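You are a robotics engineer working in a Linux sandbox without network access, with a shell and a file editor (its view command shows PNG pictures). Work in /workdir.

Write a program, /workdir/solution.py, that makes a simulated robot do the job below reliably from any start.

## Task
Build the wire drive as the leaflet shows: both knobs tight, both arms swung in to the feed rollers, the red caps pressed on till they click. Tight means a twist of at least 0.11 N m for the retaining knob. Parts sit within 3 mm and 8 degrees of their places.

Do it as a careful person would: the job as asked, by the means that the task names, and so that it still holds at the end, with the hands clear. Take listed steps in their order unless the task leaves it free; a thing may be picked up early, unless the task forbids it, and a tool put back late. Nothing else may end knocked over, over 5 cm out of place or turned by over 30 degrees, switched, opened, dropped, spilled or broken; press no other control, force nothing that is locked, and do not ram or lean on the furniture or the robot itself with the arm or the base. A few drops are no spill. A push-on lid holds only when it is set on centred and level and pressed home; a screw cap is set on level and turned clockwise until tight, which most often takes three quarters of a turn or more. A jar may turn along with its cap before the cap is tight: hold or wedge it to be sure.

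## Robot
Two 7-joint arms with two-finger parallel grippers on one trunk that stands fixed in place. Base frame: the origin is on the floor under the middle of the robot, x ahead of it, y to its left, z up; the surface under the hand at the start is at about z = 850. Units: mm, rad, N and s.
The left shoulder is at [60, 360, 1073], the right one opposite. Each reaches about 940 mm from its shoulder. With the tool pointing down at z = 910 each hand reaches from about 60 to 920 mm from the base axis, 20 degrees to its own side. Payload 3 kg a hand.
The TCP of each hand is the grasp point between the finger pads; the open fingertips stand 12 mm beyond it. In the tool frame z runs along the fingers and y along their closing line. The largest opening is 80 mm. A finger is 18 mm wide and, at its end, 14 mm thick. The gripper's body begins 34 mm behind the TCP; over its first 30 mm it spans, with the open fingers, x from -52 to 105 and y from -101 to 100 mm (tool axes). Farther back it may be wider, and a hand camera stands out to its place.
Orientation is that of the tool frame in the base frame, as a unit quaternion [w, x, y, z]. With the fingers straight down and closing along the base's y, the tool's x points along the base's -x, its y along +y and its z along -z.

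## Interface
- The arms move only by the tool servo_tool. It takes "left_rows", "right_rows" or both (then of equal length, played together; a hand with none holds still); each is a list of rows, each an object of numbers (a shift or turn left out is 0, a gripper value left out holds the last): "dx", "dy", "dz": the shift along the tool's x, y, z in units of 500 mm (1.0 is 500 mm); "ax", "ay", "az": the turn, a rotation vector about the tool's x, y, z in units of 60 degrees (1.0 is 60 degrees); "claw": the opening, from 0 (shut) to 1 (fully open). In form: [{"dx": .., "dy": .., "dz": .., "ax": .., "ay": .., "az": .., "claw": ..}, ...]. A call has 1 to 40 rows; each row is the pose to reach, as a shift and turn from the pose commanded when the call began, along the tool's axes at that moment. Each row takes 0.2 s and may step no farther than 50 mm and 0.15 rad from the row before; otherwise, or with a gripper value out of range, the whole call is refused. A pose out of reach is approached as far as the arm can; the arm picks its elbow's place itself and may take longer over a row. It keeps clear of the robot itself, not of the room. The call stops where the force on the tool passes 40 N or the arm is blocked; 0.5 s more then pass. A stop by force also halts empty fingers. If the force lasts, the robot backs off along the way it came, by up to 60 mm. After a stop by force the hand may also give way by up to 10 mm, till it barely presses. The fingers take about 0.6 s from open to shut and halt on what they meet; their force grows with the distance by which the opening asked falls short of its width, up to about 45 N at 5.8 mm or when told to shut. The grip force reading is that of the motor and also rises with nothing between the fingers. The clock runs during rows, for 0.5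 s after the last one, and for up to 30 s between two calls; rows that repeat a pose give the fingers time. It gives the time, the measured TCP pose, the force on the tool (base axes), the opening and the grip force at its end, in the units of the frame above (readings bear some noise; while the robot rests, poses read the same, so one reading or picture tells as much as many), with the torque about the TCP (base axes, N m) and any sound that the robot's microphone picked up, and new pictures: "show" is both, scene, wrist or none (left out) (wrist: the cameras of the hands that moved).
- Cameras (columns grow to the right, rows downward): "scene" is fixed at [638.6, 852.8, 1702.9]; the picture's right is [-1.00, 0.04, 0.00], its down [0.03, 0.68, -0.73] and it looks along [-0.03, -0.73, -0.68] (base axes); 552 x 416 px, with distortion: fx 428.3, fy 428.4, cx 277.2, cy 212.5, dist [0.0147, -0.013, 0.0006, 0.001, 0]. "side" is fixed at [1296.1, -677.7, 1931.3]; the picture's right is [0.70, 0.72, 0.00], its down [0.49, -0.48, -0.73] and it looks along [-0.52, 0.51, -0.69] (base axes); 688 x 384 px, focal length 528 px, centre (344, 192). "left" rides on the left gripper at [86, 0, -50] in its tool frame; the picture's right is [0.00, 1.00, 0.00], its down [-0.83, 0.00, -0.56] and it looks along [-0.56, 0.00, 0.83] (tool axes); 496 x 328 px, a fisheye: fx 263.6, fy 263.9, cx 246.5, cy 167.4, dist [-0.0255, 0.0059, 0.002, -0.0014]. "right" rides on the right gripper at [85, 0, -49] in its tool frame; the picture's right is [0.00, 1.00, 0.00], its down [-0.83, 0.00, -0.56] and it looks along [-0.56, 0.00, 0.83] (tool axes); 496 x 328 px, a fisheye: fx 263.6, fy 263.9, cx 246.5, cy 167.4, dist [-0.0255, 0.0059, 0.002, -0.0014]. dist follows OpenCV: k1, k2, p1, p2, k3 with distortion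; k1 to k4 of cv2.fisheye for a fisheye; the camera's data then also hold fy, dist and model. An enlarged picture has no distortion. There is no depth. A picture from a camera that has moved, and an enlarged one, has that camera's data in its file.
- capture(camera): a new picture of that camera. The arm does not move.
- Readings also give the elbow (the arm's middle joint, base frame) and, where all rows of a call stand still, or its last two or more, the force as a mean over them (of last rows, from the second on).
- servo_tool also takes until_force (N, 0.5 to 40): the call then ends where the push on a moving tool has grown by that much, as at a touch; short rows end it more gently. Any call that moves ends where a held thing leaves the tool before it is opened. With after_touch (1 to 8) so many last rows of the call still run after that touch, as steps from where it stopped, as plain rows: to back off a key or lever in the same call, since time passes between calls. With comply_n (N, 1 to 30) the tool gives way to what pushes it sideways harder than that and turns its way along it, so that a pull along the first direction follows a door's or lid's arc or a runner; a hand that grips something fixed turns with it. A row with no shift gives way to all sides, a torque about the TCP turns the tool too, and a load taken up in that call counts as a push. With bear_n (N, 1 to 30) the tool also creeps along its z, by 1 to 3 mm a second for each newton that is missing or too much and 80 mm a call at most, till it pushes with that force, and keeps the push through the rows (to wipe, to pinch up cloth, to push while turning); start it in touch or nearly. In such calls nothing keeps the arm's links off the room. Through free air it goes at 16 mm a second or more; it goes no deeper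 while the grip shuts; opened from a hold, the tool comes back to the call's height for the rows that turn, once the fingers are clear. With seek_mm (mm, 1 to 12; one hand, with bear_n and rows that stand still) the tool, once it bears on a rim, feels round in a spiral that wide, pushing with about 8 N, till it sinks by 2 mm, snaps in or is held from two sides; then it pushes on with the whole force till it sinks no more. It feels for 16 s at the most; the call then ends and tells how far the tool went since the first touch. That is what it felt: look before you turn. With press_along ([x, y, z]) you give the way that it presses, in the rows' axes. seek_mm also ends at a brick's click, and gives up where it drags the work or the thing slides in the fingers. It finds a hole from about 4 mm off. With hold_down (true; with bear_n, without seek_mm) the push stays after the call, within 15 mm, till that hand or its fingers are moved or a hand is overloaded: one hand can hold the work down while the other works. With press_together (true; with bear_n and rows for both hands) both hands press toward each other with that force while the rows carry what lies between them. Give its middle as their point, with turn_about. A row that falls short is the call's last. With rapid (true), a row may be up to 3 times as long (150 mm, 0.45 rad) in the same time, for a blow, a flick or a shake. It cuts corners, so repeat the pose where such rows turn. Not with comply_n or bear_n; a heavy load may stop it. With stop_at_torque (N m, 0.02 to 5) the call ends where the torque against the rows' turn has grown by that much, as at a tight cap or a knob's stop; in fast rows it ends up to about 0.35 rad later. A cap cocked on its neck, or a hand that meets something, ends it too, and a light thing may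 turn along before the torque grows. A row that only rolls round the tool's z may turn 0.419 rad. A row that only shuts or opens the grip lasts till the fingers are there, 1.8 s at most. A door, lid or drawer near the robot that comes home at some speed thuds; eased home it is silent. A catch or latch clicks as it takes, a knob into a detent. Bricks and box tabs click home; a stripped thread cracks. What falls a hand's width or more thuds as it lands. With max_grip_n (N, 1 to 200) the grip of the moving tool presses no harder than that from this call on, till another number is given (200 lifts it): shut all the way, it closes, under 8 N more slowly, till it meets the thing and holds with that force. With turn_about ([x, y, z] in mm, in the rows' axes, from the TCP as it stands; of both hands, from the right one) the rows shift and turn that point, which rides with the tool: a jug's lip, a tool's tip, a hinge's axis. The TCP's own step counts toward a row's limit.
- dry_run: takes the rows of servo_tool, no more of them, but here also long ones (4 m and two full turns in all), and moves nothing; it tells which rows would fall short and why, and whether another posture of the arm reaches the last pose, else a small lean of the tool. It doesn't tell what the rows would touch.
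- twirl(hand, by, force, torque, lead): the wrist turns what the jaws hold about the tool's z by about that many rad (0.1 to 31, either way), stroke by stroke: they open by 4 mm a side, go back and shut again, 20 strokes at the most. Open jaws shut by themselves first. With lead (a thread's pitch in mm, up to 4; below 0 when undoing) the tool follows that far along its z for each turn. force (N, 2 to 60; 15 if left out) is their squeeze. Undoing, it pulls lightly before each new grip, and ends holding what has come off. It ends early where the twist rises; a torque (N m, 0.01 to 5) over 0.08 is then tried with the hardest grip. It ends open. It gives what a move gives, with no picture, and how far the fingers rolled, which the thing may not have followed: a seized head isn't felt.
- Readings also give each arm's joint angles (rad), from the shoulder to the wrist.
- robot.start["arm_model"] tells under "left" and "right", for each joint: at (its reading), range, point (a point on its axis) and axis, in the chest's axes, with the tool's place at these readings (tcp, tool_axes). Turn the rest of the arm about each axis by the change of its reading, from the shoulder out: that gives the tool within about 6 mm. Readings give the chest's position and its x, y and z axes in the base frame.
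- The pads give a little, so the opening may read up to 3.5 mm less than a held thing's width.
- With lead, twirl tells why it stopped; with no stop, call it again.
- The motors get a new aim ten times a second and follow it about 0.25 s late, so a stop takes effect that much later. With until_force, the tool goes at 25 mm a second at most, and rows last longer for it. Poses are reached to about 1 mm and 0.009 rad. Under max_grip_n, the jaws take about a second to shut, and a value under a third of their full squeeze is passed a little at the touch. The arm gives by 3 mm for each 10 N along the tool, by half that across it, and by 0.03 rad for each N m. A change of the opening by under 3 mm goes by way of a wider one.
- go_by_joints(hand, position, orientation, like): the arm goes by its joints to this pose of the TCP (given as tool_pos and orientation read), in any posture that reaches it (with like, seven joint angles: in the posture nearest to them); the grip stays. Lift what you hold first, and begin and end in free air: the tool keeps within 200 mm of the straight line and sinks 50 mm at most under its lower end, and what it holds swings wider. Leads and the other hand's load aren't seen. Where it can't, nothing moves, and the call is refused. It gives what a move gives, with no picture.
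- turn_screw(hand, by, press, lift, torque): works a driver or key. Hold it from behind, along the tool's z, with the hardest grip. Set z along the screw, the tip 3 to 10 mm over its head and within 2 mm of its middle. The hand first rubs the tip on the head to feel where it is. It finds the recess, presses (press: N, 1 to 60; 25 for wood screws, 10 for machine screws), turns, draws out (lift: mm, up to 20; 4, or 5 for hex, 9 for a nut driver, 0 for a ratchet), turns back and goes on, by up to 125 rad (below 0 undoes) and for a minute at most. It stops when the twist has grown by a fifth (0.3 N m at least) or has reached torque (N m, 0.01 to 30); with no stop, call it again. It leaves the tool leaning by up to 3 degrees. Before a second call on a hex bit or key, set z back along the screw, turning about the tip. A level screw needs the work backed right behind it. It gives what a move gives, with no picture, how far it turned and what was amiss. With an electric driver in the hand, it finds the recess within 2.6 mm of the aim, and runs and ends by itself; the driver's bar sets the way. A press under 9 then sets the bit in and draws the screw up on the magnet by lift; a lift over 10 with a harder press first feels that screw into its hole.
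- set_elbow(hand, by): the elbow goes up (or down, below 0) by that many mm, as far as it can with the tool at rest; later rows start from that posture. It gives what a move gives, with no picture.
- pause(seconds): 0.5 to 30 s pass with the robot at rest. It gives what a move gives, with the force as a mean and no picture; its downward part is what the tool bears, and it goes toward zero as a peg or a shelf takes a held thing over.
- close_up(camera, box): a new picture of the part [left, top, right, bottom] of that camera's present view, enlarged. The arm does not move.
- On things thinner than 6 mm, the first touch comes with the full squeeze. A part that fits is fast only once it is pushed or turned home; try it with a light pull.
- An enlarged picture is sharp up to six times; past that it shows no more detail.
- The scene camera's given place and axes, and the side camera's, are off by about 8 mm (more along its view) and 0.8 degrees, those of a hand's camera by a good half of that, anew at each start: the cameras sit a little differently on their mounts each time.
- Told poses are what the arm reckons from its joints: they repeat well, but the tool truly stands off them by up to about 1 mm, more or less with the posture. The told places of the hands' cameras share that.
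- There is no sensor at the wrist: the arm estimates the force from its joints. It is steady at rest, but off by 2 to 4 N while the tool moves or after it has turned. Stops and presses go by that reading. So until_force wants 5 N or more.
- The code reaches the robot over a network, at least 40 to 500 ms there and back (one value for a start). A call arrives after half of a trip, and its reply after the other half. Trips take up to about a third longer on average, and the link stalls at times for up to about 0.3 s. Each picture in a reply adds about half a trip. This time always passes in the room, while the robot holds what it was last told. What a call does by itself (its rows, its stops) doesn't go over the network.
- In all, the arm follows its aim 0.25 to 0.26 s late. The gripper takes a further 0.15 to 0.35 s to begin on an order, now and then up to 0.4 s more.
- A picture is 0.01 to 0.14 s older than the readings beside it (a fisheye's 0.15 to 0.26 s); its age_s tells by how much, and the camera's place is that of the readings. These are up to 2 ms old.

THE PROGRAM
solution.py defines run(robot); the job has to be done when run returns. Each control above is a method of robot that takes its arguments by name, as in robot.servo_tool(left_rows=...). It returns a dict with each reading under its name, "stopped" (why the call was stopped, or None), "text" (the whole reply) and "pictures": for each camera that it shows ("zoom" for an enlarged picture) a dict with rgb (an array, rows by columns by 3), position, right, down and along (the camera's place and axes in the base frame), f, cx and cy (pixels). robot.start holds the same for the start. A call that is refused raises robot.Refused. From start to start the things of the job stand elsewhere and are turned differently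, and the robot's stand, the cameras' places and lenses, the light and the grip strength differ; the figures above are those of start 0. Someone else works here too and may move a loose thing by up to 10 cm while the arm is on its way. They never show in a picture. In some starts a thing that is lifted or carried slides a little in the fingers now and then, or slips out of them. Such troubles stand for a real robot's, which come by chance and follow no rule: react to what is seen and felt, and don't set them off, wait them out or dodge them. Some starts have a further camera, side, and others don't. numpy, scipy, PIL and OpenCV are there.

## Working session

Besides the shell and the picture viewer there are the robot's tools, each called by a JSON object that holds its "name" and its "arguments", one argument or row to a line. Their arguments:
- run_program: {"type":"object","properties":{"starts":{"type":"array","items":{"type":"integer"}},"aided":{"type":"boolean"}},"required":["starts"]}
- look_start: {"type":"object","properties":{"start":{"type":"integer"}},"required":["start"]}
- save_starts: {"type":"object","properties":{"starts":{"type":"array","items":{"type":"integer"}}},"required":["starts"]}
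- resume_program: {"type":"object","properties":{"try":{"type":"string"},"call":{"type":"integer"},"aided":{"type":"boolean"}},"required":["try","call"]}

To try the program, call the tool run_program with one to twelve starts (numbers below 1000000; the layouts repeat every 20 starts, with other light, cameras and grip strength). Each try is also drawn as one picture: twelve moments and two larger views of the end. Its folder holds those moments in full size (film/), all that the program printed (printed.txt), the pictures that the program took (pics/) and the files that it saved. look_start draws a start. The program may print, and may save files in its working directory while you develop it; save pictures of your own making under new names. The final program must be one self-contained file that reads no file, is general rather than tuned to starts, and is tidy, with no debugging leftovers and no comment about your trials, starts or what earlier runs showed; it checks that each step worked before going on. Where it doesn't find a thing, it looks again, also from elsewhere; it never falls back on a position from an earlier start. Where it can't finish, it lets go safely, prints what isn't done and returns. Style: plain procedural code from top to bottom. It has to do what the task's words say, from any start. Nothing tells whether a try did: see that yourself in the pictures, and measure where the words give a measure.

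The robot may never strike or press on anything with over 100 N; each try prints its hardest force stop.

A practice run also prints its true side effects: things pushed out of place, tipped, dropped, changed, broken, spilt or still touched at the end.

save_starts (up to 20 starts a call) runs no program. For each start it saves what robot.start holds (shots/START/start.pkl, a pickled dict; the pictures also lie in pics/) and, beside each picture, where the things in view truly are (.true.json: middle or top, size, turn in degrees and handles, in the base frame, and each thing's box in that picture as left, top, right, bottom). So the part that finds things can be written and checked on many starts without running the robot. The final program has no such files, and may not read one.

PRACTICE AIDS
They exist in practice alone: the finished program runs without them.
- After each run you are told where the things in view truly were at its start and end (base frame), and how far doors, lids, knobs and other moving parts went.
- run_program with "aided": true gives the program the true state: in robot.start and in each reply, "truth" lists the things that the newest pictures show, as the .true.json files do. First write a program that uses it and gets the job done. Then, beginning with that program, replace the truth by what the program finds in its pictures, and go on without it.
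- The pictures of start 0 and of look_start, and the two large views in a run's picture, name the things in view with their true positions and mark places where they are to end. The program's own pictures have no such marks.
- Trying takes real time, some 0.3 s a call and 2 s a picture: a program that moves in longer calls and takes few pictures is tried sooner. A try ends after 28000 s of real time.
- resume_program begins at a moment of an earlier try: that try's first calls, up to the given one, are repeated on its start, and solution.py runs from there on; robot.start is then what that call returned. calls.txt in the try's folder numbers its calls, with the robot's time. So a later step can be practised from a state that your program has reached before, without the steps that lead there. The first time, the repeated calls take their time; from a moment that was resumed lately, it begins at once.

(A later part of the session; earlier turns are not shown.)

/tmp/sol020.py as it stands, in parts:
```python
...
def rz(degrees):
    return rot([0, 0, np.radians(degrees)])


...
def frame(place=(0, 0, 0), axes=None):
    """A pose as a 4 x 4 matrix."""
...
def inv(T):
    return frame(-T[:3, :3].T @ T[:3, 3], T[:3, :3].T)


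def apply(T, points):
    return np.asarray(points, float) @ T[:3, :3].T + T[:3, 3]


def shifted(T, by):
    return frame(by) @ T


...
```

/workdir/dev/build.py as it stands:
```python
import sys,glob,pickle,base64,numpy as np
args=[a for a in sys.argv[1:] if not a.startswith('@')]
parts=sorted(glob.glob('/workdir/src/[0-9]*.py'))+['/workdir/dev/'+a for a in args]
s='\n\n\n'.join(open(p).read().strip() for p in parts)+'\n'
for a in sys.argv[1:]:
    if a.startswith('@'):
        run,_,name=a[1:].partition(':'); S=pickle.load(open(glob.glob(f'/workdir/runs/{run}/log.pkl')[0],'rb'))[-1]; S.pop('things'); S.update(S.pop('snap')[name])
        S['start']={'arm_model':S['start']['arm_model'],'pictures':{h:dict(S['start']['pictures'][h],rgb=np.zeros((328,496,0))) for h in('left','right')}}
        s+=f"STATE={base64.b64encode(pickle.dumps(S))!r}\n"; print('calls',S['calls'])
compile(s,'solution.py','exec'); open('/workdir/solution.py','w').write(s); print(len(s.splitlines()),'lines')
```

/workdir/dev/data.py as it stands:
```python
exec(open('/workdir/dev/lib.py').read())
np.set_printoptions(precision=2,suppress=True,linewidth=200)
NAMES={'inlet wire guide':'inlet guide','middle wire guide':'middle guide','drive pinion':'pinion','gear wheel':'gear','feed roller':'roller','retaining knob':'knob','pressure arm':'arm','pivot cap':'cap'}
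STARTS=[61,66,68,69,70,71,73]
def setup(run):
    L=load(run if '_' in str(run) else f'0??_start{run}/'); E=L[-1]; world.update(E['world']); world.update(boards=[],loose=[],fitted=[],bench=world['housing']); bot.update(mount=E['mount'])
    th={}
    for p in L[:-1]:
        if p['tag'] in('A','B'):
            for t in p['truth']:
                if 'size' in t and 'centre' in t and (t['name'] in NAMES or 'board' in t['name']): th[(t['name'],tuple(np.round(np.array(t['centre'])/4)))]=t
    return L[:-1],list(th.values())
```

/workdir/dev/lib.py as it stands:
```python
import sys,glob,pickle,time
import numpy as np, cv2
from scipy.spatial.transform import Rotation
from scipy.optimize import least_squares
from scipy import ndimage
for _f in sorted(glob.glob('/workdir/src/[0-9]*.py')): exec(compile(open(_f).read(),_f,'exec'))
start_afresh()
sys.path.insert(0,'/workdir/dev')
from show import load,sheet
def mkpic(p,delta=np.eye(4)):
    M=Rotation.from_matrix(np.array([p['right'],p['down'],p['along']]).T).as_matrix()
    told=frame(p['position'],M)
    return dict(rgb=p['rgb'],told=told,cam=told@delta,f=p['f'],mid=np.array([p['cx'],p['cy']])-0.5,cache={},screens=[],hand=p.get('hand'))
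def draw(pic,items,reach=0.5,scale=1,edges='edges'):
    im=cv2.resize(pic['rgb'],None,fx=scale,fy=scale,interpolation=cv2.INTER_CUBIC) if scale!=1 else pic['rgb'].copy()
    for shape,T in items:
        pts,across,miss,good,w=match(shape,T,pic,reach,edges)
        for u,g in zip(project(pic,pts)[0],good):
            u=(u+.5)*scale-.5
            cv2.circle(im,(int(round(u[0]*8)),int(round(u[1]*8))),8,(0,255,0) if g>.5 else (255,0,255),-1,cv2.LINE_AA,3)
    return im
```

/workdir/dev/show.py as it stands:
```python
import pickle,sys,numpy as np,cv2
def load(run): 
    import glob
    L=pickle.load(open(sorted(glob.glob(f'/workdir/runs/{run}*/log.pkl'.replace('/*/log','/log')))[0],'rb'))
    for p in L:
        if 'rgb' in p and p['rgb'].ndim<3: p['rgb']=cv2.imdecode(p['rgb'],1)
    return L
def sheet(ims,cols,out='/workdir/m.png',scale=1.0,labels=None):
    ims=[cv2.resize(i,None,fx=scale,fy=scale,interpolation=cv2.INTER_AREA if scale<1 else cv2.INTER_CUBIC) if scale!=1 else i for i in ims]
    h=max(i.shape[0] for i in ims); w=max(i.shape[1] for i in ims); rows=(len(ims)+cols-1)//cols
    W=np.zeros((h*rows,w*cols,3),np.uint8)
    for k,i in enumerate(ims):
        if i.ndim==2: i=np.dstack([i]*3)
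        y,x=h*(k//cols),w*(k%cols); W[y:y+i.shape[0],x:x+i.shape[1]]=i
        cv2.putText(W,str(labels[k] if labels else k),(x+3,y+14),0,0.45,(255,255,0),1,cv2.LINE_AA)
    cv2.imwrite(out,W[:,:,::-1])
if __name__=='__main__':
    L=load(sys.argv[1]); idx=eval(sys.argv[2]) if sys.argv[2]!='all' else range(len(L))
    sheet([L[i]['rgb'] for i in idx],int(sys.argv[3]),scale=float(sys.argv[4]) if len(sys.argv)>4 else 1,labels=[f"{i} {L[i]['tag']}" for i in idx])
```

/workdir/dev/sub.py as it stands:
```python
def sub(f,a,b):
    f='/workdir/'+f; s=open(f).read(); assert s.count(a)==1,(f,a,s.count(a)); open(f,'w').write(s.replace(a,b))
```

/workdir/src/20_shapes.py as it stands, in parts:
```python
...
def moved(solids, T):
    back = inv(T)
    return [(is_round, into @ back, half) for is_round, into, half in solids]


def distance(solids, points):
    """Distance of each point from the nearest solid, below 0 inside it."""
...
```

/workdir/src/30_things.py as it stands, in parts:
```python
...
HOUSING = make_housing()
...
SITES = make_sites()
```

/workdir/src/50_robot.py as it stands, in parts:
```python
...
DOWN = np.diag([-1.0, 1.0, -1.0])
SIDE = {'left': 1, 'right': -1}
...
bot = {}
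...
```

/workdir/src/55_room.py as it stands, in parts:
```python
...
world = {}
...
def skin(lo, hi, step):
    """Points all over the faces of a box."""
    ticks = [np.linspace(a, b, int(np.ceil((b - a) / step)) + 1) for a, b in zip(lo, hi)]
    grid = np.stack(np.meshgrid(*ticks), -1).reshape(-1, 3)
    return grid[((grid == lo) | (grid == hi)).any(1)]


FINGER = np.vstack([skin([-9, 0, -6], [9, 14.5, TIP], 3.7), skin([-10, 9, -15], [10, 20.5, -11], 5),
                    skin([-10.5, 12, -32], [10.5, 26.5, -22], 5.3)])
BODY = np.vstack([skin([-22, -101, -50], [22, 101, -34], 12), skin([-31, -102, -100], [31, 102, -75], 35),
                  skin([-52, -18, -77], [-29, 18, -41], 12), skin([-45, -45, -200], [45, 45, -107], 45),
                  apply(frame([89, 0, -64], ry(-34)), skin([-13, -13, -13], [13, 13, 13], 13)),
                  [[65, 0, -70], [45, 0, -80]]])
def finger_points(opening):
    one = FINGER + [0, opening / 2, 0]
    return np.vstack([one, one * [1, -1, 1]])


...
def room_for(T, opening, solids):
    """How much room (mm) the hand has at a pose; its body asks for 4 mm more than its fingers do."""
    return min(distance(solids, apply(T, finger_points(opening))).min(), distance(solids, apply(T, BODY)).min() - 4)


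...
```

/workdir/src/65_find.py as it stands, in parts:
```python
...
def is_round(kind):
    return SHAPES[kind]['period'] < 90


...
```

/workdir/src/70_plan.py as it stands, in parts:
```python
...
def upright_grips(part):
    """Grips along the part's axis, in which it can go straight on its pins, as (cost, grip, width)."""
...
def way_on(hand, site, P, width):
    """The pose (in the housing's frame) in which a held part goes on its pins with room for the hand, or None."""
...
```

```bash
cd /workdir && sed -n 24,45p runs/031_start163/trace.txt | cut -c1-240; cat dev/see.py; python3 dev/see.py 031_start163 '[31,32,33,38]' 4
```

```text
[ 169   363s]    inspect: [502.8 153.7 849.3] tilt 0 yaw 56 share 0.68 moved 2.0  #41..42
[ 169   363s]    plan_pick: left lean 0 yaw 146 width 38 open 52 inhand tilt 0 
[ 177   384s]    take_hold: gap 37.6 share 0.67 P [ 0.  9. 18.] axis [-0.  0. -1.]  #43
[ 179   386s]    measure_held: share 0.77 P [ 1.14  8.53 16.76] axis [-0. -0. -1.]  #44
[ 184   399s]    measure_held: share 0.79 P [ 1.02  8.58 16.96] axis [-0. -0. -1.]  #45
[ 186   402s]    measure_held: share 0.78 P [ 0.99  8.58 16.98] axis [-0. -0. -1.]  #46
[ 188   402s]    measure_site: share 0.65 seat [611.35 104.01] [611.46 104.74] [612.77 104.6 ]  #47..48
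[ 192   411s]       play 7 -> [613.3  96.  916.7] aim z 911.4 F [ 0.3 -0.1 -0.3] part [612.29 104.54 899.7 ] | force as was asked; the commanded pose now lies on the row's
[ 195   415s]    on_pin: share 0.78 at [612.08 104.65] height 0.58 yaw -89.5  #49
[ 195   415s] == middle guide
[ 202   428s]    inspect: [ 490.6 -142.6  849.3] tilt 0 yaw 104 share 0.77 moved 0.7  #50..51
[ 202   428s]    plan_pick: left lean 0 yaw -166 width 16 open 30 inhand tilt 0 
[ 210   445s]    take_hold: gap 15.8 share 0.82 P [ 0.  0. 26.] axis [ 0.  0. -1.]  #52
[ 212   447s]    measure_held: share 0.81 P [ 0.3  -0.25 25.94] axis [ 0.  0. -1.]  #53
[ 216   458s]    measure_held: share 0.84 P [ 1.42 -0.43 24.61] axis [ 0.  0. -1.]  #54
[ 218   460s]    measure_held: share 0.84 P [ 1.35 -0.74 24.72] axis [ 0.  0. -1.]  #55
[ 220   460s]    measure_site: share 0.62 seat [612.79  16.6 ] [612.1  16.5] [612.8  16.6]  #56..57
[ 224   472s]       play 7 -> [613.1  16.7 936.6] aim z 919.1 F [ 0.1  0.6 -0.8] part [611.73  15.96 911.89] | force as was asked; the commanded pose now lies on the row's
[ 225   472s]    measure_held: share 0.82 P [ 0.53 -0.54 25.8 ] axis [-0.  0. -1.]  #58
[ 226   475s]       play 12 -> [612.8  16.8 925.6] aim z 916.7 F [-0.7  0.   0.3] part [612.29  16.29 899.8 ] | force as was asked; the commanded pose now lies on the row's
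[ 229   479s]    on_pin: share 0.76 at [611.48  16.63] height 0.88 yaw -88.1  #59
[ 229   479s] == pinion
# usage: see.py RUN 'indices or tag' cols [scale]
exec(open('/workdir/dev/lib.py').read())
L=load(sys.argv[1]+'/'); a=sys.argv[2]
idx=[i for i,p in enumerate(L) if p['tag']==a] or list(eval(a))
ims=[]
for i in idx:
    p=L[i]
    f=p.get('fit'); im=draw(p,[({**SHAPES,'housing':HOUSING,**{s['name']+' marks':s['marks'] for s in SITES}}[f[0]],f[1])]) if f and '-r' not in sys.argv else p['rgb']
    ims.append(cv2.resize(im,(496,496),interpolation=cv2.INTER_AREA) if im.shape[0]>496 and '-b' not in sys.argv else im)
sheet(ims,int(sys.argv[3]),scale=float(sys.argv[4]) if len(sys.argv)>4 and sys.argv[4][0]!='-' else 1,labels=[f"{i} {L[i]['tag']}" for i in idx])
```

View /workdir/m.png

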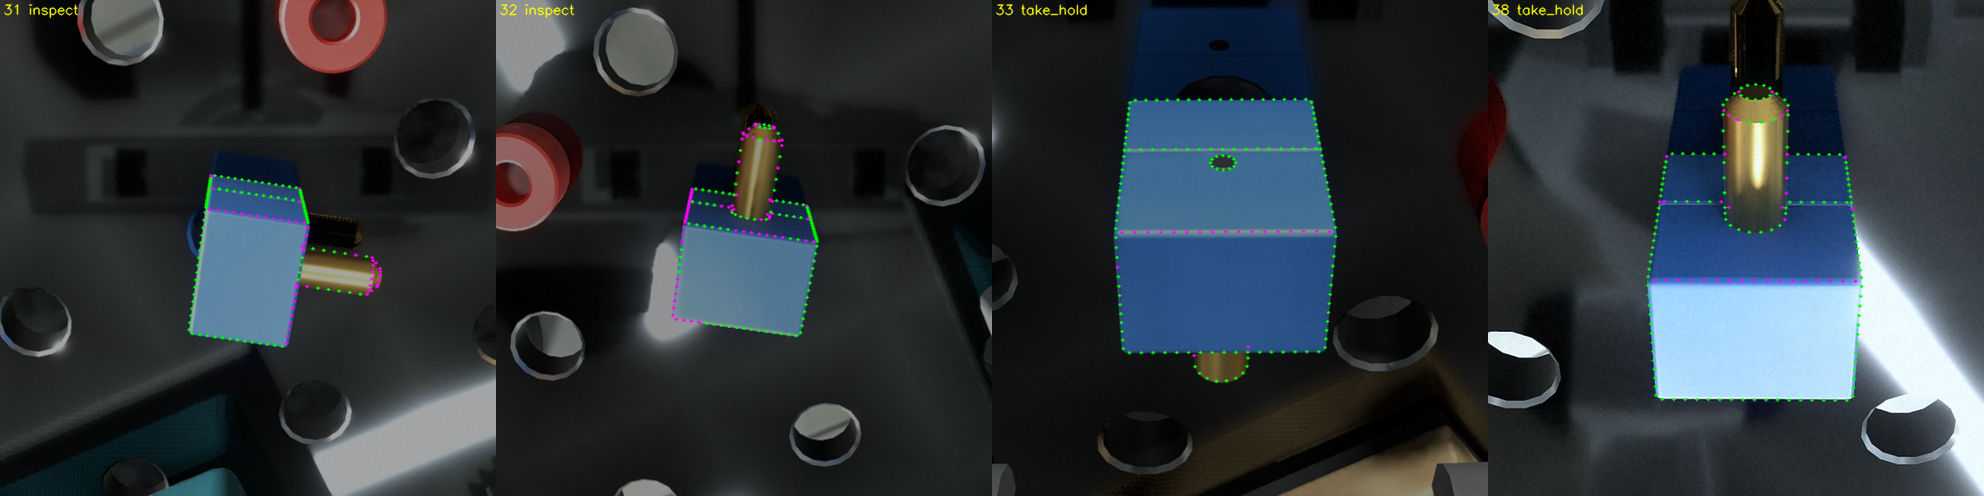

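```bash
cd /workdir && cat src/30_things.py | sed -n 1,180p
```

```text
# ---------------------------------------------------------------- the things of the job
# A part's frame has its origin in the middle of its foot, z up. The housing's has it in the middle of the plate's top.

def make_shape(edges, solids, rough=None, pattern=None, two_faced=False, **more):
    """edges are for the last fit, rough ones for the first, and the pattern is what a search looks for.

    A part also has holds for the pads, rests that it can lie in, the least height of the fingertips over its foot
    as it goes on (tips), the turn after which it looks the same (period), and flips that it may be mistaken for."""
    return dict(edges=np.vstack(edges), rough=np.vstack(rough or edges), pattern=np.vstack(pattern or rough or edges),
                solids=solids, two_faced=two_faced, **more)


def hold(width, z0, z1, aim, broad=0.0, T=np.eye(4)):
    """A place for the pads: they close along y of T, that far apart, on a patch from z0 to z1, aimed at a height."""
    patch = [[x, 0, z] for x in np.linspace(-broad, broad, 9 if broad else 1) for z in np.arange(z0 + 0.25, z1, 0.5)]
    spins = range(0, 360, 180 if broad else 10)
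    return dict(T=T, width=width, aim=aim, patch=np.array(patch), height=z1 - z0, spins=spins)


def rest(lie, step=360, span=360, leans=False):
    """A way to lie on a level face, with the turns about the upright that a search has to try."""
    return dict(axes=[rz(yaw) @ lie for yaw in range(0, span, step)], leans=leans)


def stud(x, y, radius, height, bevel):
    return lathe([(radius + 1, 0), (radius, 0), (radius, height - bevel), (radius - bevel, height), (0, height)],
                 frame([x, y, 0]), 1.0, hidden=(1,))


def drum(radius, z0, z1, T=np.eye(4)):
    return lathe([(0, z0), (radius, z0), (radius, z1), (0, z1)], T, 2.0)


def make_housing():
    edges = [block([-69.5, -119.5, -7.3], [69.5, 119.5, -0.7], 12.0),
             block([-11.8, -111.8, 0], [11.8, -86.2, 26.8], 6.0)]
    rough = [block([-70, -120, -8], [70, 120, 0], 6.0), block([-12, -112, 0], [12, -86, 27], 4.0)]
    solids = [box([-70, -120, -8], [70, 120, 0]), box([-62, -112, -50], [62, 112, -8]),
              box([-12, -112, 0], [12, -86, 27]), cylinder(17, 60, 96, frame([0, 50, -28], ry(90)))]
    for x, y in itertools.product((-60, 60), (-110, 110)):
        edges.append(lathe([(5, 0), (4.2, 0), (4.2, 0.5), (0, 0.5)], frame([x, y, 0]), 0.8))
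        rough.append(ring(4.2, [x, y, 0], [0, 0, 1]))
    for pin in [(-35.9, 0, 5, 18, 1.2), (42, 82, 4, 31, 1.2), (42, -82, 4, 31, 1.2),
                *((x, y, 2.5, 12, 0.9) for x in (-7, 7) for y in (0, 88))]:
        edges.append(stud(*pin))
        solids.append(cylinder(pin[2], 0, pin[3], frame([pin[0], pin[1], 0])))
    for y in (-36, 36):
        T = frame([-19, y, 0])
        axle = [(6, 0), (5, 0), (5, 20.6), (4, 21.6), (3.95, 29.5), (3, 30.5), (0, 30.5)]
        edges.append(lathe(axle, T, 1.0, hidden=(1,)))
        solids += [cylinder(5, 0, 21, T), cylinder(4, 21, 30.5, T)]
    wire = frame([0, 0, 16], rx(-90))
    edges += [lathe([(0, -86), (4, -86), (4, -63), (2, -61), (0, -61)], wire, hidden=(1,)),
              lathe([(0, -134), (10, -134), (10, -112), (0, -112)], wire, hidden=(1, 2))]
    rough += edges[-2:]
    solids += [cylinder(4, -86, -61, wire), cylinder(10, -134, -112, wire)]
    return make_shape(edges, solids, rough)


def make_guide(x, tube):
    edges = [block([-x + 0.15, -12.85, 0.1], [x - 0.15, 12.85, 29.9]), seam(x, 13, 12.9),
             ring(1.6, [-x, 0, 16], [-1, 0, 0]), *(ring(2.9, [0, y, 0], [0, 0, -1]) for y in (-7, 7))]
    solids = [box([-x, -13, 0], [x, 13, 30])]
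    holds = [hold(26, 0, 30, 19, 6)]
    if tube:
        holds.append(hold(38, 11, 21, 16, 4, frame([9, 0, 0], rz(90))))
        wire = frame([0, 0, 16], ry(90))
        edges.append(lathe([(5, x), (4, x), (4, 26), (2, 28), (0, 28)], wire))
        solids.append(cylinder(4, x, 27, wire))
    else:
        holds.append(hold(16, 0, 30, 19, 6, frame(axes=rz(90))))
        edges.append(ring(1.6, [x, 0, 16], [1, 0, 0]))
    holds.append(hold(30, -13, 13, 0, 6, frame([0, 0, 15], rx(90))))
    period = 360 if tube else 180
    rests = [rest(lie, 10, period, True) for lie in (rx(0), rx(90), ry(-90))] + [rest(ry(54), 15)] * tube
    return make_shape(edges, solids, holds=holds, rests=rests, tips=14, middle=[0, 0, 15], period=period,
                      flips=[rx(180), ry(180), rz(180)], colour='blue' if tube else 'brass')


def make_pinion():
    hub = [lathe([(11, 10), (10, 10), (9.9, 19.9), (0, 20)], hidden=(1,)),
           ring(5.3, [0, 0, 20], [0, 0, 1]), ring(5.25, [0, 0, 0], [0, 0, -1])]
    solids = [cylinder(18.4, 0, 10), cylinder(10, 10, 20)]
    rests = [rest(rx(0), leans=True), rest(rx(180), leans=True), rest(rx(90), 10), rest(rx(130), 30)]
    return make_shape([teeth(25, 17.25, 20.2, 0, 10, 1.36, 0.64)] + hub, solids, hub, [fringe(18.6, 10)] + hub,
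                      holds=[hold(20, 10, 20, 15), hold(37, 0, 10, 5)], rests=rests, tips=11.2, middle=[0, 0, 5],
                      period=360 / 25, flips=[rx(180)], colour='grey')


def make_gear():
    bore = [ring(5.23, [0, 0, 10], [0, 0, 1]), ring(5.23, [0, 0, 0], [0, 0, -1])]
    solids = [cylinder(20.5, 0, 10)]
    rests = [rest(rx(0), leans=True), rest(rx(90), 10, 180)]
    return make_shape([teeth(28, 19.35, 22.2, 0, 10, 1.35, 0.63)] + bore, solids, bore, [fringe(20.7, 10)] + bore,
                      holds=[hold(41, 0, 10, 5)], rests=rests, tips=1.8, middle=[0, 0, 5],
                      period=360 / 28, flips=[], colour='grey', two_faced=True)


def wheel(z, T=np.eye(4)):
    return lathe([(0, z), (17.9, z), (18.5, z + 0.6), (18.5, z + 5), (17.5, z + 6), (18.5, z + 7), (18.5, z + 11.4),
                  (17.9, z + 12), (0, z + 12)], T, hidden=(4,))


def make_roller():
    bore = [ring(5.25, [0, 0, 12], [0, 0, 1]), ring(5.25, [0, 0, 0], [0, 0, -1])]
    rests = [rest(rx(0), leans=True), rest(rx(90), 10, 180)]
    return make_shape([wheel(0)] + bore, [cylinder(18.4, 0, 12)], [drum(18.4, 0.2, 11.8)] + bore,
                      holds=[hold(37, 0, 12, 6)], rests=rests, tips=2.2, middle=[0, 0, 6],
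                      period=0, flips=[], colour='grey', two_faced=True)


def make_knob():
    edges = lathe([(4.35, 8), (4.35, 0.6), (4.95, 0), (8.4, 0), (9, 0.6), (9, 5), (13.5, 5), (14, 5.5), (14, 10.5),
                   (13.5, 11), (14, 11.5), (14, 17.5), (13.5, 18), (0, 18)], step=1.2, hidden=(9,))
    rough = lathe([(4.6, 8), (4.6, 0), (8.8, 0), (8.8, 5), (13.9, 5), (13.9, 11), (13.9, 18), (0, 18)])
    rests = [rest(rx(0), leans=True), rest(rx(180), leans=True), rest(rx(90), 10), rest(rx(45), 30)]
    return make_shape([edges], [cylinder(8.9, 0, 5), cylinder(13.9, 5, 18)], [rough],
                      holds=[hold(28, 5, 18, 11.5)], rests=rests, tips=10.8, middle=[0, 0, 11.5],
                      period=0, flips=[rx(180)], colour='grey')


def make_arm():
    end = frame([ARM_LENGTH, 0, 0])
    lever = [lathe([(4.25, 8), (4.25, 0), (10.9, 0), (10.9, 22), (4.25, 22), (4.25, 8)]),
             block([0, -8.9, 0.1], [ARM_LENGTH, 8.9, 8.4]), lathe([(6, 22), (5, 22), (5, 23.4), (0, 23.4)], end)]
    solids = [cylinder(11, 0, 22), box([0, -9, 0], [ARM_LENGTH, 9, 8.5]), cylinder(18.4, 10, 22, end),
              cylinder(9, 0, 10, end), cylinder(5, 22, 23.5, end)]
    rests = [rest(rx(0), 6, leans=True)] + [rest(rx(roll), 8) for roll in (90, 180, -90)]
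    return make_shape([wheel(10, end)] + lever, solids, [drum(18.4, 10, 22, end)] + lever,
                      holds=[hold(22, 0, 22, 12), hold(37, 10, 22, 16, T=end)], rests=rests, tips=10,
                      middle=[32, 0, 12], period=360, flips=[], colour='green')


def make_cap():
    edges = lathe([(4.2, 8), (4.2, 0), (9.9, 0), (10, 8.3), (10, 14), (8, 16), (0, 16)], step=1.2)
    rests = [rest(rx(0), leans=True), rest(rx(180), leans=True), rest(rx(90), 10)]
    return make_shape([edges], [cylinder(9.9, 0, 14.4), cylinder(8.4, 14, 16)],
                      holds=[hold(20, 0, 14, 8)], rests=rests, tips=3, middle=[0, 0, 8],
                      period=0, flips=[rx(180)], colour='red')


ARM_LENGTH = 51.45
PLATE_HEIGHT = 50.0
PLATE_SIZE = np.array([140.0, 240.0])
BOARD_SIZE = np.array([200.0, 260.0, 16.0])
HOUSING = make_housing()
BOARD = make_shape([block([-99.5, -129.5, 0], [99.5, 129.5, 15.5], 6.0)], [box([-100, -130, 0], [100, 130, 16])])
SHAPES = {'inlet guide': make_guide(10, True), 'middle guide': make_guide(8, False), 'pinion': make_pinion(),
          'gear': make_gear(), 'roller': make_roller(), 'knob': make_knob(), 'arm': make_arm(), 'cap': make_cap()}


def make_site(name, kind, place, top, yaw=0.0):
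    """Where a part goes, in the housing's frame, with the height of its pin's top and the edges seen round that pin."""
    edges, foot = HOUSING['edges'], frame([*place[:2], 0])
    marks = [edges[(np.linalg.norm(edges[:, :2] - place[:2], axis=1) < 11) & (edges[:, 2] > 0)]]
    solids = list(HOUSING['solids'])
    if kind == 'knob':
        marks.append(wheel(10, foot))
        solids.append(cylinder(18.4, 0, 22, foot))
    if kind == 'cap':
        marks.append(lathe([(12, 9), (11, 9), (11, 21.4), (10.4, 22), (0, 22)], foot, 1.0, hidden=(1,)))
        solids.append(cylinder(10.9, 0, 22, foot))
    return dict(name=name, kind=kind, pin=tuple(place[:2]), seat=frame(place, rz(yaw)), rise=top - place[2],
                marks=make_shape(marks, solids, period=0))


def make_sites():
    """The sites in the leaflet's order."""
    ends = ('first', 1), ('second', -1)
    sites = [make_site('inlet guide', 'inlet guide', [0, 88, 0], 12, -90),
             make_site('middle guide', 'middle guide', [0, 0, 0], 12, -90),
             make_site('pinion', 'pinion', [-35.9, 0, 0], 18)]
    for kind, z in ('gear', 0), ('roller', 10), ('knob', 22):
        sites += [make_site(f'{name} {kind}', kind, [-19, 36 * end, z], 30.5) for name, end in ends]
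    sites += [make_site(f'{name} arm', 'arm', [42, 82 * end, 0], 31, heading([-23, -46 * end])) for name, end in ends]
    sites += [make_site(f'{name} cap', 'cap', [42, 82 * end, 23], 31) for name, end in ends]
    return sites


SITES = make_sites()
```

```bash
cd /workdir && cat dev/lib.py; ls runs/031_start163 runs/031_start163/film; sed -n 118,150p runs/031_start163/calls.txt | cut -c1-250
```

```text
import sys,glob,pickle,time
import numpy as np, cv2
from scipy.spatial.transform import Rotation
from scipy.optimize import least_squares
from scipy import ndimage
for _f in sorted(glob.glob('/workdir/src/[0-9]*.py')): exec(compile(open(_f).read(),_f,'exec'))
start_afresh()
sys.path.insert(0,'/workdir/dev')
from show import load,sheet
def mkpic(p,delta=np.eye(4)):
    M=Rotation.from_matrix(np.array([p['right'],p['down'],p['along']]).T).as_matrix()
    told=frame(p['position'],M)
    return dict(rgb=p['rgb'],told=told,cam=told@delta,f=p['f'],mid=np.array([p['cx'],p['cy']])-0.5,cache={},screens=[],hand=p.get('hand'))
def draw(pic,items,reach=0.5,scale=1,edges='edges'):
    im=cv2.resize(pic['rgb'],None,fx=scale,fy=scale,interpolation=cv2.INTER_CUBIC) if scale!=1 else pic['rgb'].copy()
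    for shape,T in items:
        pts,across,miss,good,w=match(shape,T,pic,reach,edges)
        for u,g in zip(project(pic,pts)[0],good):
            u=(u+.5)*scale-.5
            cv2.circle(im,(int(round(u[0]*8)),int(round(u[1]*8))),8,(0,255,0) if g>.5 else (255,0,255),-1,cv2.LINE_AA,3)
    return im
runs/031_start163:
calls.txt
film
film.png
log.pkl
pics
printed.txt
solution.py
trace.txt

runs/031_start163/film:
00_0s.png
01_45s.png
02_107s.png
03_150s.png
04_248s.png
05_395s.png
06_543s.png
07_865s.png
08_1049s.png
09_1274s.png
10_1572s.png
11_1824s.png
118 239.4 s servo_tool
119 239.9 s close_up
120 248.1 s servo_tool
121 250.2 s servo_tool
122 250.6 s close_up
123 252.8 s servo_tool
124 254.2 s servo_tool
125 255.6 s servo_tool
126 258.0 s servo_tool
127 260.4 s servo_tool
128 262.7 s servo_tool
129 266.6 s servo_tool
130 267.0 s close_up
131 270.0 s servo_tool
132 270.5 s close_up
133 271.3 s close_up
134 271.9 s close_up
135 272.6 s close_up
136 280.3 s servo_tool
137 280.7 s close_up
138 284.8 s servo_tool
139 285.3 s close_up
140 292.2 s servo_tool
141 297.6 s servo_tool
142 300.9 s servo_tool
143 303.0 s servo_tool
144 303.5 s close_up
145 305.7 s servo_tool
146 307.0 s servo_tool
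147 308.4 s servo_tool
148 310.7 s servo_tool
149 313.1 s servo_tool
150 315.2 s servo_tool
```

```bash
cd /workdir && cat > /tmp/q.py <<'E'
exec(open('/workdir/dev/lib.py').read())
H=frame([611.8,16.3,899.5])
T=frame([503.5,154.3,882.8],rz(56)@DOWN)
S=moved(HOUSING['solids'],H)
B=apply(T,BODY)
d=distance(S,B); i=np.argsort(d)[:6]
print(np.c_[BODY[i],B[i]-H[:3,3],d[i]].round(1))
print(room_for(T,40,S), room_for(shifted(T,[0,0,-7.5]),40,S))
E
python3 /tmp/q.py
```

```text
[[ -11.  -101.   -34.   -18.4   90.6   17.3   10.6]
 [ -22.  -101.   -34.   -12.3   99.8   17.3   11.7]
 [ -11.  -101.   -42.   -18.4   90.6   25.3   16.2]
 [ -22.  -101.   -42.   -12.3   99.8   25.3   16.9]
 [   0.  -101.   -34.   -24.6   81.5   17.3   17.1]
 [  11.  -101.   -34.   -30.7   72.4   17.3   17.3]]
1.9280137941669864 -2.2000000000000455
```

View /workdir/runs/031_start163/film/04_248s.png

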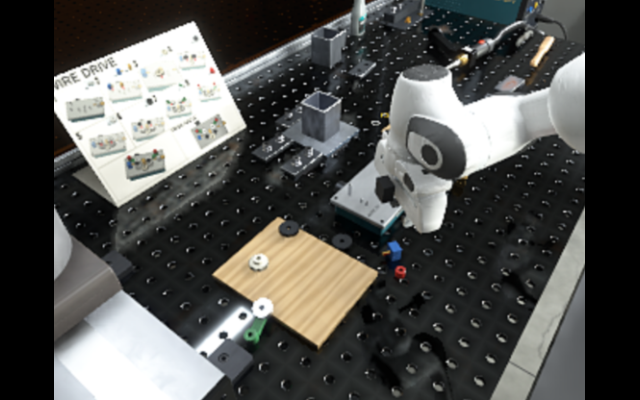

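```bash
cd /workdir && cat > /tmp/q.py <<'E'
exec(open('/workdir/dev/lib.py').read())
H=frame([611.8,16.3,899.5],rz(0.15))
for T in frame([503.5,154.3,882.8],rz(56)@DOWN), frame([503.4,153.1,883],rz(-124)@DOWN):
    S=moved(HOUSING['solids'],H)
    F=finger_points(40); B=apply(T,F)
    d=distance(S,B); i=np.argsort(d)[:4]
    print(np.c_[F[i],B[i]-H[:3,3],d[i]].round(1))
    print('corner in tool',apply(inv(T)@H,[[-70,120,0],[-70,110,0],[-70,100,0],[-60,120,0]]).round(1))
    for dz in 0,-1,-2.5,-4: print(dz,room_for(shifted(T,[0,0,dz]),40,S))
E
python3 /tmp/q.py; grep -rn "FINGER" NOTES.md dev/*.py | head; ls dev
```

```text
[[ -5.  -40.5 -11.  -71.9 119.5  -5.7   1.6]
 [ -5.  -40.5 -15.  -71.9 119.5  -1.7   1.6]
 [-10.  -40.5 -11.  -69.1 123.6  -5.7   3.8]
 [-10.  -40.5 -15.  -69.1 123.6  -1.7   3.8]]
corner in tool [[ -6.2 -41.7 -16.7]
 [  2.1 -47.3 -16.7]
 [ 10.4 -52.9 -16.7]
 [-11.8 -49.9 -16.7]]
0 1.6149229523621216
-1 1.6149229523621216
-2.5 1.6149229523621216
-4 1.2999999999999545
[[  5.   40.5 -11.  -72.  118.3  -5.5   1.7]
 [  5.   40.5 -15.  -72.  118.3  -1.5   1.7]
 [ 10.   40.5 -11.  -69.2 122.4  -5.5   2.6]
 [ 10.   40.5 -15.  -69.2 122.4  -1.5   2.6]]
corner in tool [[  7.2  41.1 -16.5]
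 [ -1.1  46.7 -16.5]
 [ -9.3  52.3 -16.5]
 [ 12.8  49.3 -16.5]]
0 1.7180641987326908
-1 1.7180641987326908
-2.5 1.7180641987326908
-4 1.5
a.py
b.py
build.py
c.py
cal.py
d.py
data.py
dbg.py
det.py
e.py
exa.py
geo.py
hooks.py
lib.py
miss.py
miss2.py
miss3.py
mk.py
mont.py
plan.py
plan2.py
plan3.py
plan4.py
plan5.py
room.py
see.py
show.py
sub.py
t_calib.py
t_full.py
t_phys.py
t_phys2.py
t_phys3.py
t_phys4.py
t_phys5.py
t_phys6.py
t_phys7.py
t_post.py
t_room.py
t_survey.py
t_survey2.py
tri.py
truth_all.py
why.py
x_base.py
zfit.py
zfit2.py
```

```bash
cd /workdir && head -30 dev/plan3.py; echo ------; head -40 dev/plan5.py; echo -----; head -20 dev/plan2.py
```

```text
# random places and rests: does the plan end on the pins?
exec(open('/workdir/dev/plan.py').read().split('def one')[0])
def one(job):
    run,seed=job; rng=np.random.default_rng(seed); E=load(run+'/')[-1]; out=''; n_ok=0
    class R: start=E['start']
    for _ in range(int(sys.argv[1])):
        site=SITES[rng.integers(len(SITES))]; kind=site['kind']; S=E['snap'][site['name']]; sh=SHAPES[kind]
        bot.update(robot=R,reading=dict(S['reading'])); world.update(S['world']); world.update(held=None,failed=[],loose=[]); t0=time.time()
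        while True:
            rests=[r for r in sh['rests'] if min(abs(r['axes'][0][2,2]-v) for v in (-1,0,1))<0.01]; A=rests[rng.integers(len(rests))]['axes'][0]
            xy=np.array([rng.uniform(-240,170),rng.uniform(-540,540)]); T=frame(apply(world['bench'],[*xy,0]),rz(rng.uniform(0,360))@A)
            inside=max((BOARD_SIZE[:2]/2-np.abs(apply(inv(B),T[:3,3])[:2])).min() for B in world['boards'])
            T=shifted(T,[0,0,table_level()+16*(inside>0)-lowest(sh['solids'],T)])
            if distance(obstacles(),apply(shifted(T,[0,0,1]),sh['edges'][:,:3])).min()>0.5 and (inside>25 or inside<0): break
        part=dict(kind=kind,T=T,merit=99); world['loose'].append(part); o=f"{run} {site['name']:13} at {xy.round()} {'board' if inside>0 else 'table'} up {T[2,:3].round(1)} yaw {heading(T[:3,0]):.0f}"; ok=False
        try:
          for n in range(5):
            plan=plan_pick(part,site)
            if plan is None: raise Trouble('no grip')
            hand,G,width,opening=plan; g=part['T']@G; forget(part); bot['reading'][hand+'_tool_pos']=g[:3,3]; o+=f" | {hand[0]} lean{angle(g[:3,2],[0,0,-1]):.0f}"
            P=inv(G); seat=way_on(hand,site,P,width) if angle(P[:3,2],[0,0,-1])<3 else None
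            if seat is not None: ok=True; break
            T=plan_drop(hand,site,P,width)@P; o+=f" ->t{angle(T[:3,2],[0,0,1]):.0f}"
            part=dict(kind=kind,T=settle_flat(kind,T),merit=99); world['loose'].append(part)
        except Trouble as e: o+=f' !{e}'
        n_ok+=ok
        if not ok or n>2 or time.time()-t0>25: out+=o+f" {'ok' if ok else 'FAIL'} {time.time()-t0:.0f}s\n"
    return out+f'{run}: {n_ok} ok\n'
from multiprocessing import Pool
for o in Pool(2).imap(one,[(r,i) for i,r in enumerate(sys.argv[2:])]): print(o,end='',flush=True)
------
# the target part is moved by up to 10 cm among the others: is there a grip?
exec(open('/workdir/dev/plan.py').read().split('def one')[0])
import copy
def one(job):
    run,seed=job; rng=np.random.default_rng(seed); E=load(run+'/')[-1]; out=''; n_ok=0; bad=[]
    class R: start=E['start']
    for _ in range(int(sys.argv[1])):
        site=SITES[rng.integers(len(E['snap']))]; kind=site['kind']; S=copy.deepcopy(E['snap'][site['name']]); sh=SHAPES[kind]
        bot.update(robot=R,reading=dict(S['reading'])); world.update(S['world']); world.update(held=None,failed=[])
        world['loose']=[p for p in world['loose'] if p['merit']>SURE]; mine=[p for p in world['loose'] if p['kind']==kind]
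        if not mine: continue
        old=mine[rng.integers(len(mine))]; forget(old); T0=settle_flat(kind,old['T'])
        for _ in range(200):
            T=shifted(T0,rz(rng.uniform(0,360))[:,0]*rng.uniform(50,100))
            inside=max((BOARD_SIZE[:2]/2-np.abs(apply(inv(B),apply(T,sh['middle']))[:2])).min() for B in world['boards'])
            T=shifted(T,[0,0,table_level()+16*(inside>0)-lowest(sh['solids'],T)])
            if distance(obstacles(),apply(shifted(T,[0,0,4]),sh['edges'][:,:3])).min()>2 and (inside>10 or inside<0): break
        else: continue
        part=dict(kind=kind,T=T,merit=99); world['loose'].append(part); t0=time.time()
        if plan_pick(part,site): n_ok+=1; continue
        nb=min([norm(middle_of(p)-middle_of(part)) for p in world['loose'] if p is not part]+[999])
        out+=f"{run} {site['name']:13} at {apply(inv(world['bench']),middle_of(part)).round()} up {T[2,:3].round(1)} neighbour {nb:.0f}\n"; bad.append((run,site['name'],copy.deepcopy(world)))
    return out+f'{run}: {n_ok} ok\n',bad
from multiprocessing import Pool
B=[]
for o,b in Pool(2).imap(one,[(r,i) for i,r in enumerate(sys.argv[2:])]): print(o,end='',flush=True); B+=b; pickle.dump(B,open('/tmp/nogrip.pkl','wb'))
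-----
# every heading of the parts that are not round, at several spots: does the plan end on the pins?
exec(open('/workdir/dev/plan.py').read().split('def one')[0])
def one(run):
    L=load(run+'/'); E=L[-1]; out=f'== {run}\n'
    class R: start=E['start']
    for name in 'inlet guide','first arm','second arm','middle guide':
        S=E['snap'][name]; site=[s for s in SITES if s['name']==name][0]; kind=site['kind']
        for y in -330,330:
            row=[]
            for yaw in range(0,360 if kind!='middle guide' else 180,30):
                bot.update(robot=R,reading=dict(S['reading'])); world.update(S['world']); world.update(held=None,failed=[],loose=[]); t0=time.time()
                part=dict(kind=kind,T=frame(apply(world['housing'],[20,y,-34]),rz(yaw)),merit=99); world['loose'].append(part); o=''
                try:
                  for n in range(4):
                    plan=plan_pick(part,site)
                    if plan is None: raise Trouble('no grip')
                    hand,G,width,opening=plan; g=part['T']@G; forget(part); bot['reading'][hand+'_tool_pos']=g[:3,3]; o+=hand[0]
                    P=inv(G); seat=way_on(hand,site,P,width) if angle(P[:3,2],[0,0,-1])<3 else None
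                    if seat is not None: break
                    T=plan_drop(hand,site,P,width)@P
```

```bash
cd /workdir && export OMP_NUM_THREADS=1 OPENBLAS_NUM_THREADS=1 && time python3 dev/plan5.py 25 031_start157 031_start160 031_start163 031_start164 031_start171 031_start176 2>&1 | tail -20; time python3 dev/plan3.py 15 031_start157 031_start160 031_start163 031_start164  2>&1 | tail -20 | cut -c1-200
```

```text
031_start157: 25 ok
031_start160: 25 ok
031_start163: 25 ok
031_start164: 25 ok
031_start171: 25 ok
031_start176: 20 ok
031_start157: 15 ok
031_start160: 15 ok
031_start163: 15 ok
031_start164: 15 ok
real	1m5.369s
user	1m58.929s
sys	0m0.624s

real	1m41.961s
user	2m37.319s
sys	0m0.310s
```

```bash
cd /workdir && export OMP_NUM_THREADS=1 OPENBLAS_NUM_THREADS=1 && cat > /tmp/ways.py <<'E'
# for each site: which upright grips have a way on, with the old and the new finger
exec(open('/workdir/dev/plan.py').read().split('def one')[0])
import copy
E=load('031_start163/')[-1]
class R: start=E['start']
OLD=FINGER.copy(); NEW=np.vstack([FINGER, skin([-10.5,23.5,-18.5],[10.5,23.5,-18.5],5.3)])
print(len(OLD),len(NEW))
for site in SITES:
    S=copy.deepcopy(E['snap'][site['name']]); bot.update(robot=R,reading=dict(S['reading'])); world.update(S['world']); world.update(held=None,failed=[],loose=[])
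    part=dict(kind=site['kind'],T=np.eye(4)); res=[]
    grips=list(upright_grips(part))
    if is_round(site['kind']): grips=grips[::36]
    for F in OLD,NEW:
        FINGER=F
        res.append([sum(way_on(h,site,inv(G),w) is not None for _,G,w in grips) for h in SIDE])
    print(site['name'],len(grips),res)
E
python3 /tmp/ways.py
```

```text
226 231
inlet guide 8 [[4, 4], [4, 4]]
middle guide 16 [[12, 12], [12, 12]]
pinion 2 [[2, 2], [2, 2]]
first gear 2 [[2, 2], [2, 2]]
second gear 2 [[2, 2], [2, 2]]
first roller 2 [[2, 2], [2, 2]]
second roller 2 [[2, 2], [2, 2]]
first knob 1 [[1, 1], [1, 1]]
second knob 1 [[1, 1], [1, 1]]
first arm 42 [[39, 42], [39, 42]]
second arm 42 [[42, 39], [42, 39]]
first cap 3 [[3, 3], [3, 3]]
second cap 3 [[3, 3], [3, 3]]
```

```bash
cd /workdir && export OMP_NUM_THREADS=1 OPENBLAS_NUM_THREADS=1 && python3 - <<'E'
exec(open('dev/sub.py').read())
sub('src/55_room.py',"""                    skin([-10.5, 12, -32], [10.5, 26.5, -22], 5.3)])""","""                    skin([-10.5, 23.5, -18.5], [10.5, 23.5, -18.5], 5.3),
                    skin([-10.5, 12, -32], [10.5, 26.5, -22], 5.3)])""")
E
grep -n -A3 "^FINGER" src/55_room.py; python3 /tmp/q.py | grep -v "^ \|^\[\["; python3 dev/plan5.py 25 031_start157 031_start160 031_start163 031_start164 031_start171 031_start176 2>&1 | tail -20; python3 dev/plan3.py 15 031_start157 031_start160 031_start163 031_start164  2>&1 | tail -20 | cut -c1-200
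```

```text
32:FINGER = np.vstack([skin([-9, 0, -6], [9, 14.5, TIP], 3.7), skin([-10, 9, -15], [10, 20.5, -11], 5),
33-                    skin([-10.5, 23.5, -18.5], [10.5, 23.5, -18.5], 5.3),
34-                    skin([-10.5, 12, -32], [10.5, 26.5, -22], 5.3)])
35-BODY = np.vstack([skin([-22, -101, -50], [22, 101, -34], 12), skin([-31, -102, -100], [31, 102, -75], 35),
corner in tool [[ -6.2 -41.7 -16.7]
0 1.6149229523621216
-1 0.7999999999999545
-2.5 -0.7000000000000455
-4 -1.0081297063196644
corner in tool [[  7.2  41.1 -16.5]
0 1.7180641987326908
-1 1.0
-2.5 -0.5
-4 -0.9049884599490952
031_start157: 25 ok
031_start160: 25 ok
031_start163: 25 ok
031_start164: 25 ok
031_start171: 25 ok
031_start176: 20 ok
031_start157: 15 ok
031_start160: 15 ok
031_start163: 15 ok
031_start164: 15 ok
```

```bash
cd /workdir && cp -r src bak/src_1810 && python3 dev/build.py && wc -l solution.py && grep -n "open(\|pickle\|truth\|print(\|import " solution.py; awk 'length>120' solution.py | wc -l; python3 -c "
import time;t=time.time();import solution;print(time.time()-t)"; python3 -m pyflakes solution.py 2>&1 | head; cat src/60_calibrate.py; rm -rf __pycache__
```

```text
2049 lines
2049 solution.py
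6:import contextlib
7:import itertools
9:import cv2
10:import numpy as np
11:from scipy import ndimage
12:from scipy.optimize import least_squares
13:from scipy.spatial.transform import Rotation
1126:            print(f'cameras: {trouble}')
2023:            print(f'{site["name"]}: {trouble}')
2039:        print('The wire drive is built.')
2041:        print(f'Stopped: {trouble}. Not done:', ', '.join(site['name'] for site in SITES[len(world['fitted']):]))
0
0.5371603965759277
python3.13: No module named pyflakes
# ---------------------------------------------------------------- the housing, and the hand cameras' true mounts

def bearing(hand, point):
    return heading(np.asarray(point)[:2] - shoulder(hand)[:2])


def aim_at(hand, point, away, turn=0, tilt=15):
    """Takes the camera to a point, turned so far from the arm's bearing or as near to that as it can."""
    park(OTHER[hand])
    solids = obstacles() if world['housing'] is not None else []
    for more_turn, more_tilt in ((0, 0), (0, -15), (-45, 0), (45, 0), (-90, 0), (-90, -15), (-180, 0), (-180, -20),
                                 (0, -30)):
        view = aimed(hand, point, away, bearing(hand, point) + turn + more_turn, tilt + more_tilt)
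        if can_take(hand, view) and room_for(view, 80, solids) > 20:
            return travel(hand, view, 80)
    raise Trouble(f'the {hand} camera cannot get to {np.round(point[:2])}')


def look(hand, point, radius, *view):
    aim_at(hand, point, *view)
    return (mosaic if 100 < radius < 200 else zoom)(hand, point, radius)


def find_housing(first_turn=0):
    """The housing's rough pose, from the first of several views that shows it."""
    poses = np.array([frame(axes=rz(yaw)) for yaw in range(0, 360, 3)])
    views = [('left', 610, 20), ('right', 610, -20), ('left', 610, 260), ('right', 610, -260), ('left', 440, 20),
             ('right', 780, -20)]
    level = np.diag([0, 0, 0, 1e5, 1e5, 0])
    for turn, (hand, x, y) in itertools.product((first_turn, first_turn - 60), views):
        spot, fits = np.array([x, y, table_level() + PLATE_HEIGHT]), []
        with contextlib.suppress(Trouble):
            pic = look(hand, spot, 250, 380, turn, 12)
            for _, T in scan(from_above(pic, spot, 330, 3), HOUSING, poses, spot, 220, 4):
                for start in T, turned(T, rz(180)):
                    fits.append(fit(HOUSING, start, [pic], [8, 6, 5, 4, 3, 2, 2], (start, level), 'rough'))
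            T = max(fits, key=lambda T: merit(HOUSING, T, [pic], 1.5, 'rough'))
            if merit(HOUSING, T, [pic], 1.5, 'rough') > 330:
                return frame(T[:3, 3], rz(heading(T[:3, 0])))
    raise Trouble('the housing is not in sight')


def solve_mount(hand, pics, plate_level=None):
    """Finds the mount and the housing's place with which all pictures of the housing agree."""
    told, start = bot['mount'][hand], world['housing']

    def unpack(x):
        return told @ frame(x[:3], rot(x[3:6])), turned(shifted(start, x[6:9]), rot([0, 0, x[9]]))

    def misses(x, seen):
        mount, housing = unpack(x)
        rows = [w * (((apply(inv(T @ mount) @ housing, on_housing) - in_camera) * across).sum(1) - miss)
                for T, on_housing, in_camera, across, miss, w in seen]
        off_level = 0 if plate_level is None else 2 * (housing[2, 3] - plate_level)
        return np.concatenate(rows + [0.01 * x[:3], x[3:6], [off_level]])

    x = np.zeros(10)
    rounds = [([14, 12, 10, 8, 6, 4, 3, 2], 'rough', (-12, 0, 12)), ([6, 4, 3, 2, 1.5], 'rough', (0,)),
              ([1.5, 1, 0.7], 'edges', (0,)), ([1, 0.7], 'edges', (0,))]
    for reaches, edges, spread in rounds:
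        mount, housing = unpack(x)
        seen = []
        for pic in pics:
            pic['cam'] = pic['tool'] @ mount
            fits = [fit(HOUSING, shifted(housing, [dx, dy, 0]), [pic], reaches, edges=edges)
                    for dx in spread for dy in spread]
            T = max(fits, key=lambda T: merit(HOUSING, T, [pic], reaches[-1], edges))
            points, across, miss, good, weight = match(HOUSING, T, pic, reaches[-1], edges)
            seen.append((pic['tool'], apply(inv(T), points), apply(inv(pic['cam']), points),
                         across @ pic['cam'][:3, :3], miss, np.sqrt(good * weight / max(good @ weight, 1))))
        best = least_squares(misses, x, x_scale=[1, 1, 1, 0.005, 0.005, 0.005, 1, 1, 1, 0.005], args=(seen,))
        x = best.x
    if np.sqrt(2 * best.cost / len(pics)) > 0.6:
        raise Trouble(f'the pictures of the {hand} hand do not agree')
    bot['mount'][hand], world['housing'] = unpack(x)


def calibrate(hand, turn):
    """Looks at the housing from all round and touches its plate."""
    park(OTHER[hand])
    middle, pics = world['housing'][:3, 3], []
    ahead = bearing(hand, middle) + turn
    for yaw, tilt, lean, aside in ((90, 5, 0, 0), (90, 5, 25, 0), (0, 8, 0, -75), (0, 8, 0, 75), (-90, 5, 25, 0),
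                                   (-90, 5, 0, -75), (-180, 5, 0, 0), (-180, 34, 0, 0)):
        view = aimed(hand, middle, 235, ahead + yaw, tilt)
        view = turned(view, rz(ahead) @ ry(-lean) @ rz(-ahead), middle) @ frame([0, aside, 0])
        if can_take(hand, view):
            travel(hand, view, 80)
            pics.append(zoom(hand, middle, 140))
    solve_mount(hand, pics)
    spot = frame(apply(world['housing'], [-48, (75 + turn / 3) * SIDE[hand], TIP]), rz(ahead - 90) @ DOWN)
    travel(hand, shifted(spot, [0, 0, 45]), 5)
    go(hand, shifted(spot, [0, 0, 8]), 60)
    if not feel(hand, shifted(spot, [0, 0, -7]), 5, speed=8):
        raise Trouble('the plate was not felt')
    level = tool(hand)[2, 3] - TIP - 0.4  # after a touch the hand gives way a little
    go(hand, shifted(spot, [0, 0, 90]), 120, 80)
    solve_mount(hand, pics, level)


def get_bearings():
    """Finds the housing and calibrates both cameras on it."""
    for attempt in range(4):
        try:
            world['housing'] = world['bench'] = find_housing(-30 * attempt)
            for hand in SIDE:
                calibrate(hand, 12 * attempt)
            world['bench'] = world['housing']
            return
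        except FAULTS as trouble:
            print(f'cameras: {trouble}')
    raise Trouble('the cameras could not be calibrated')
```

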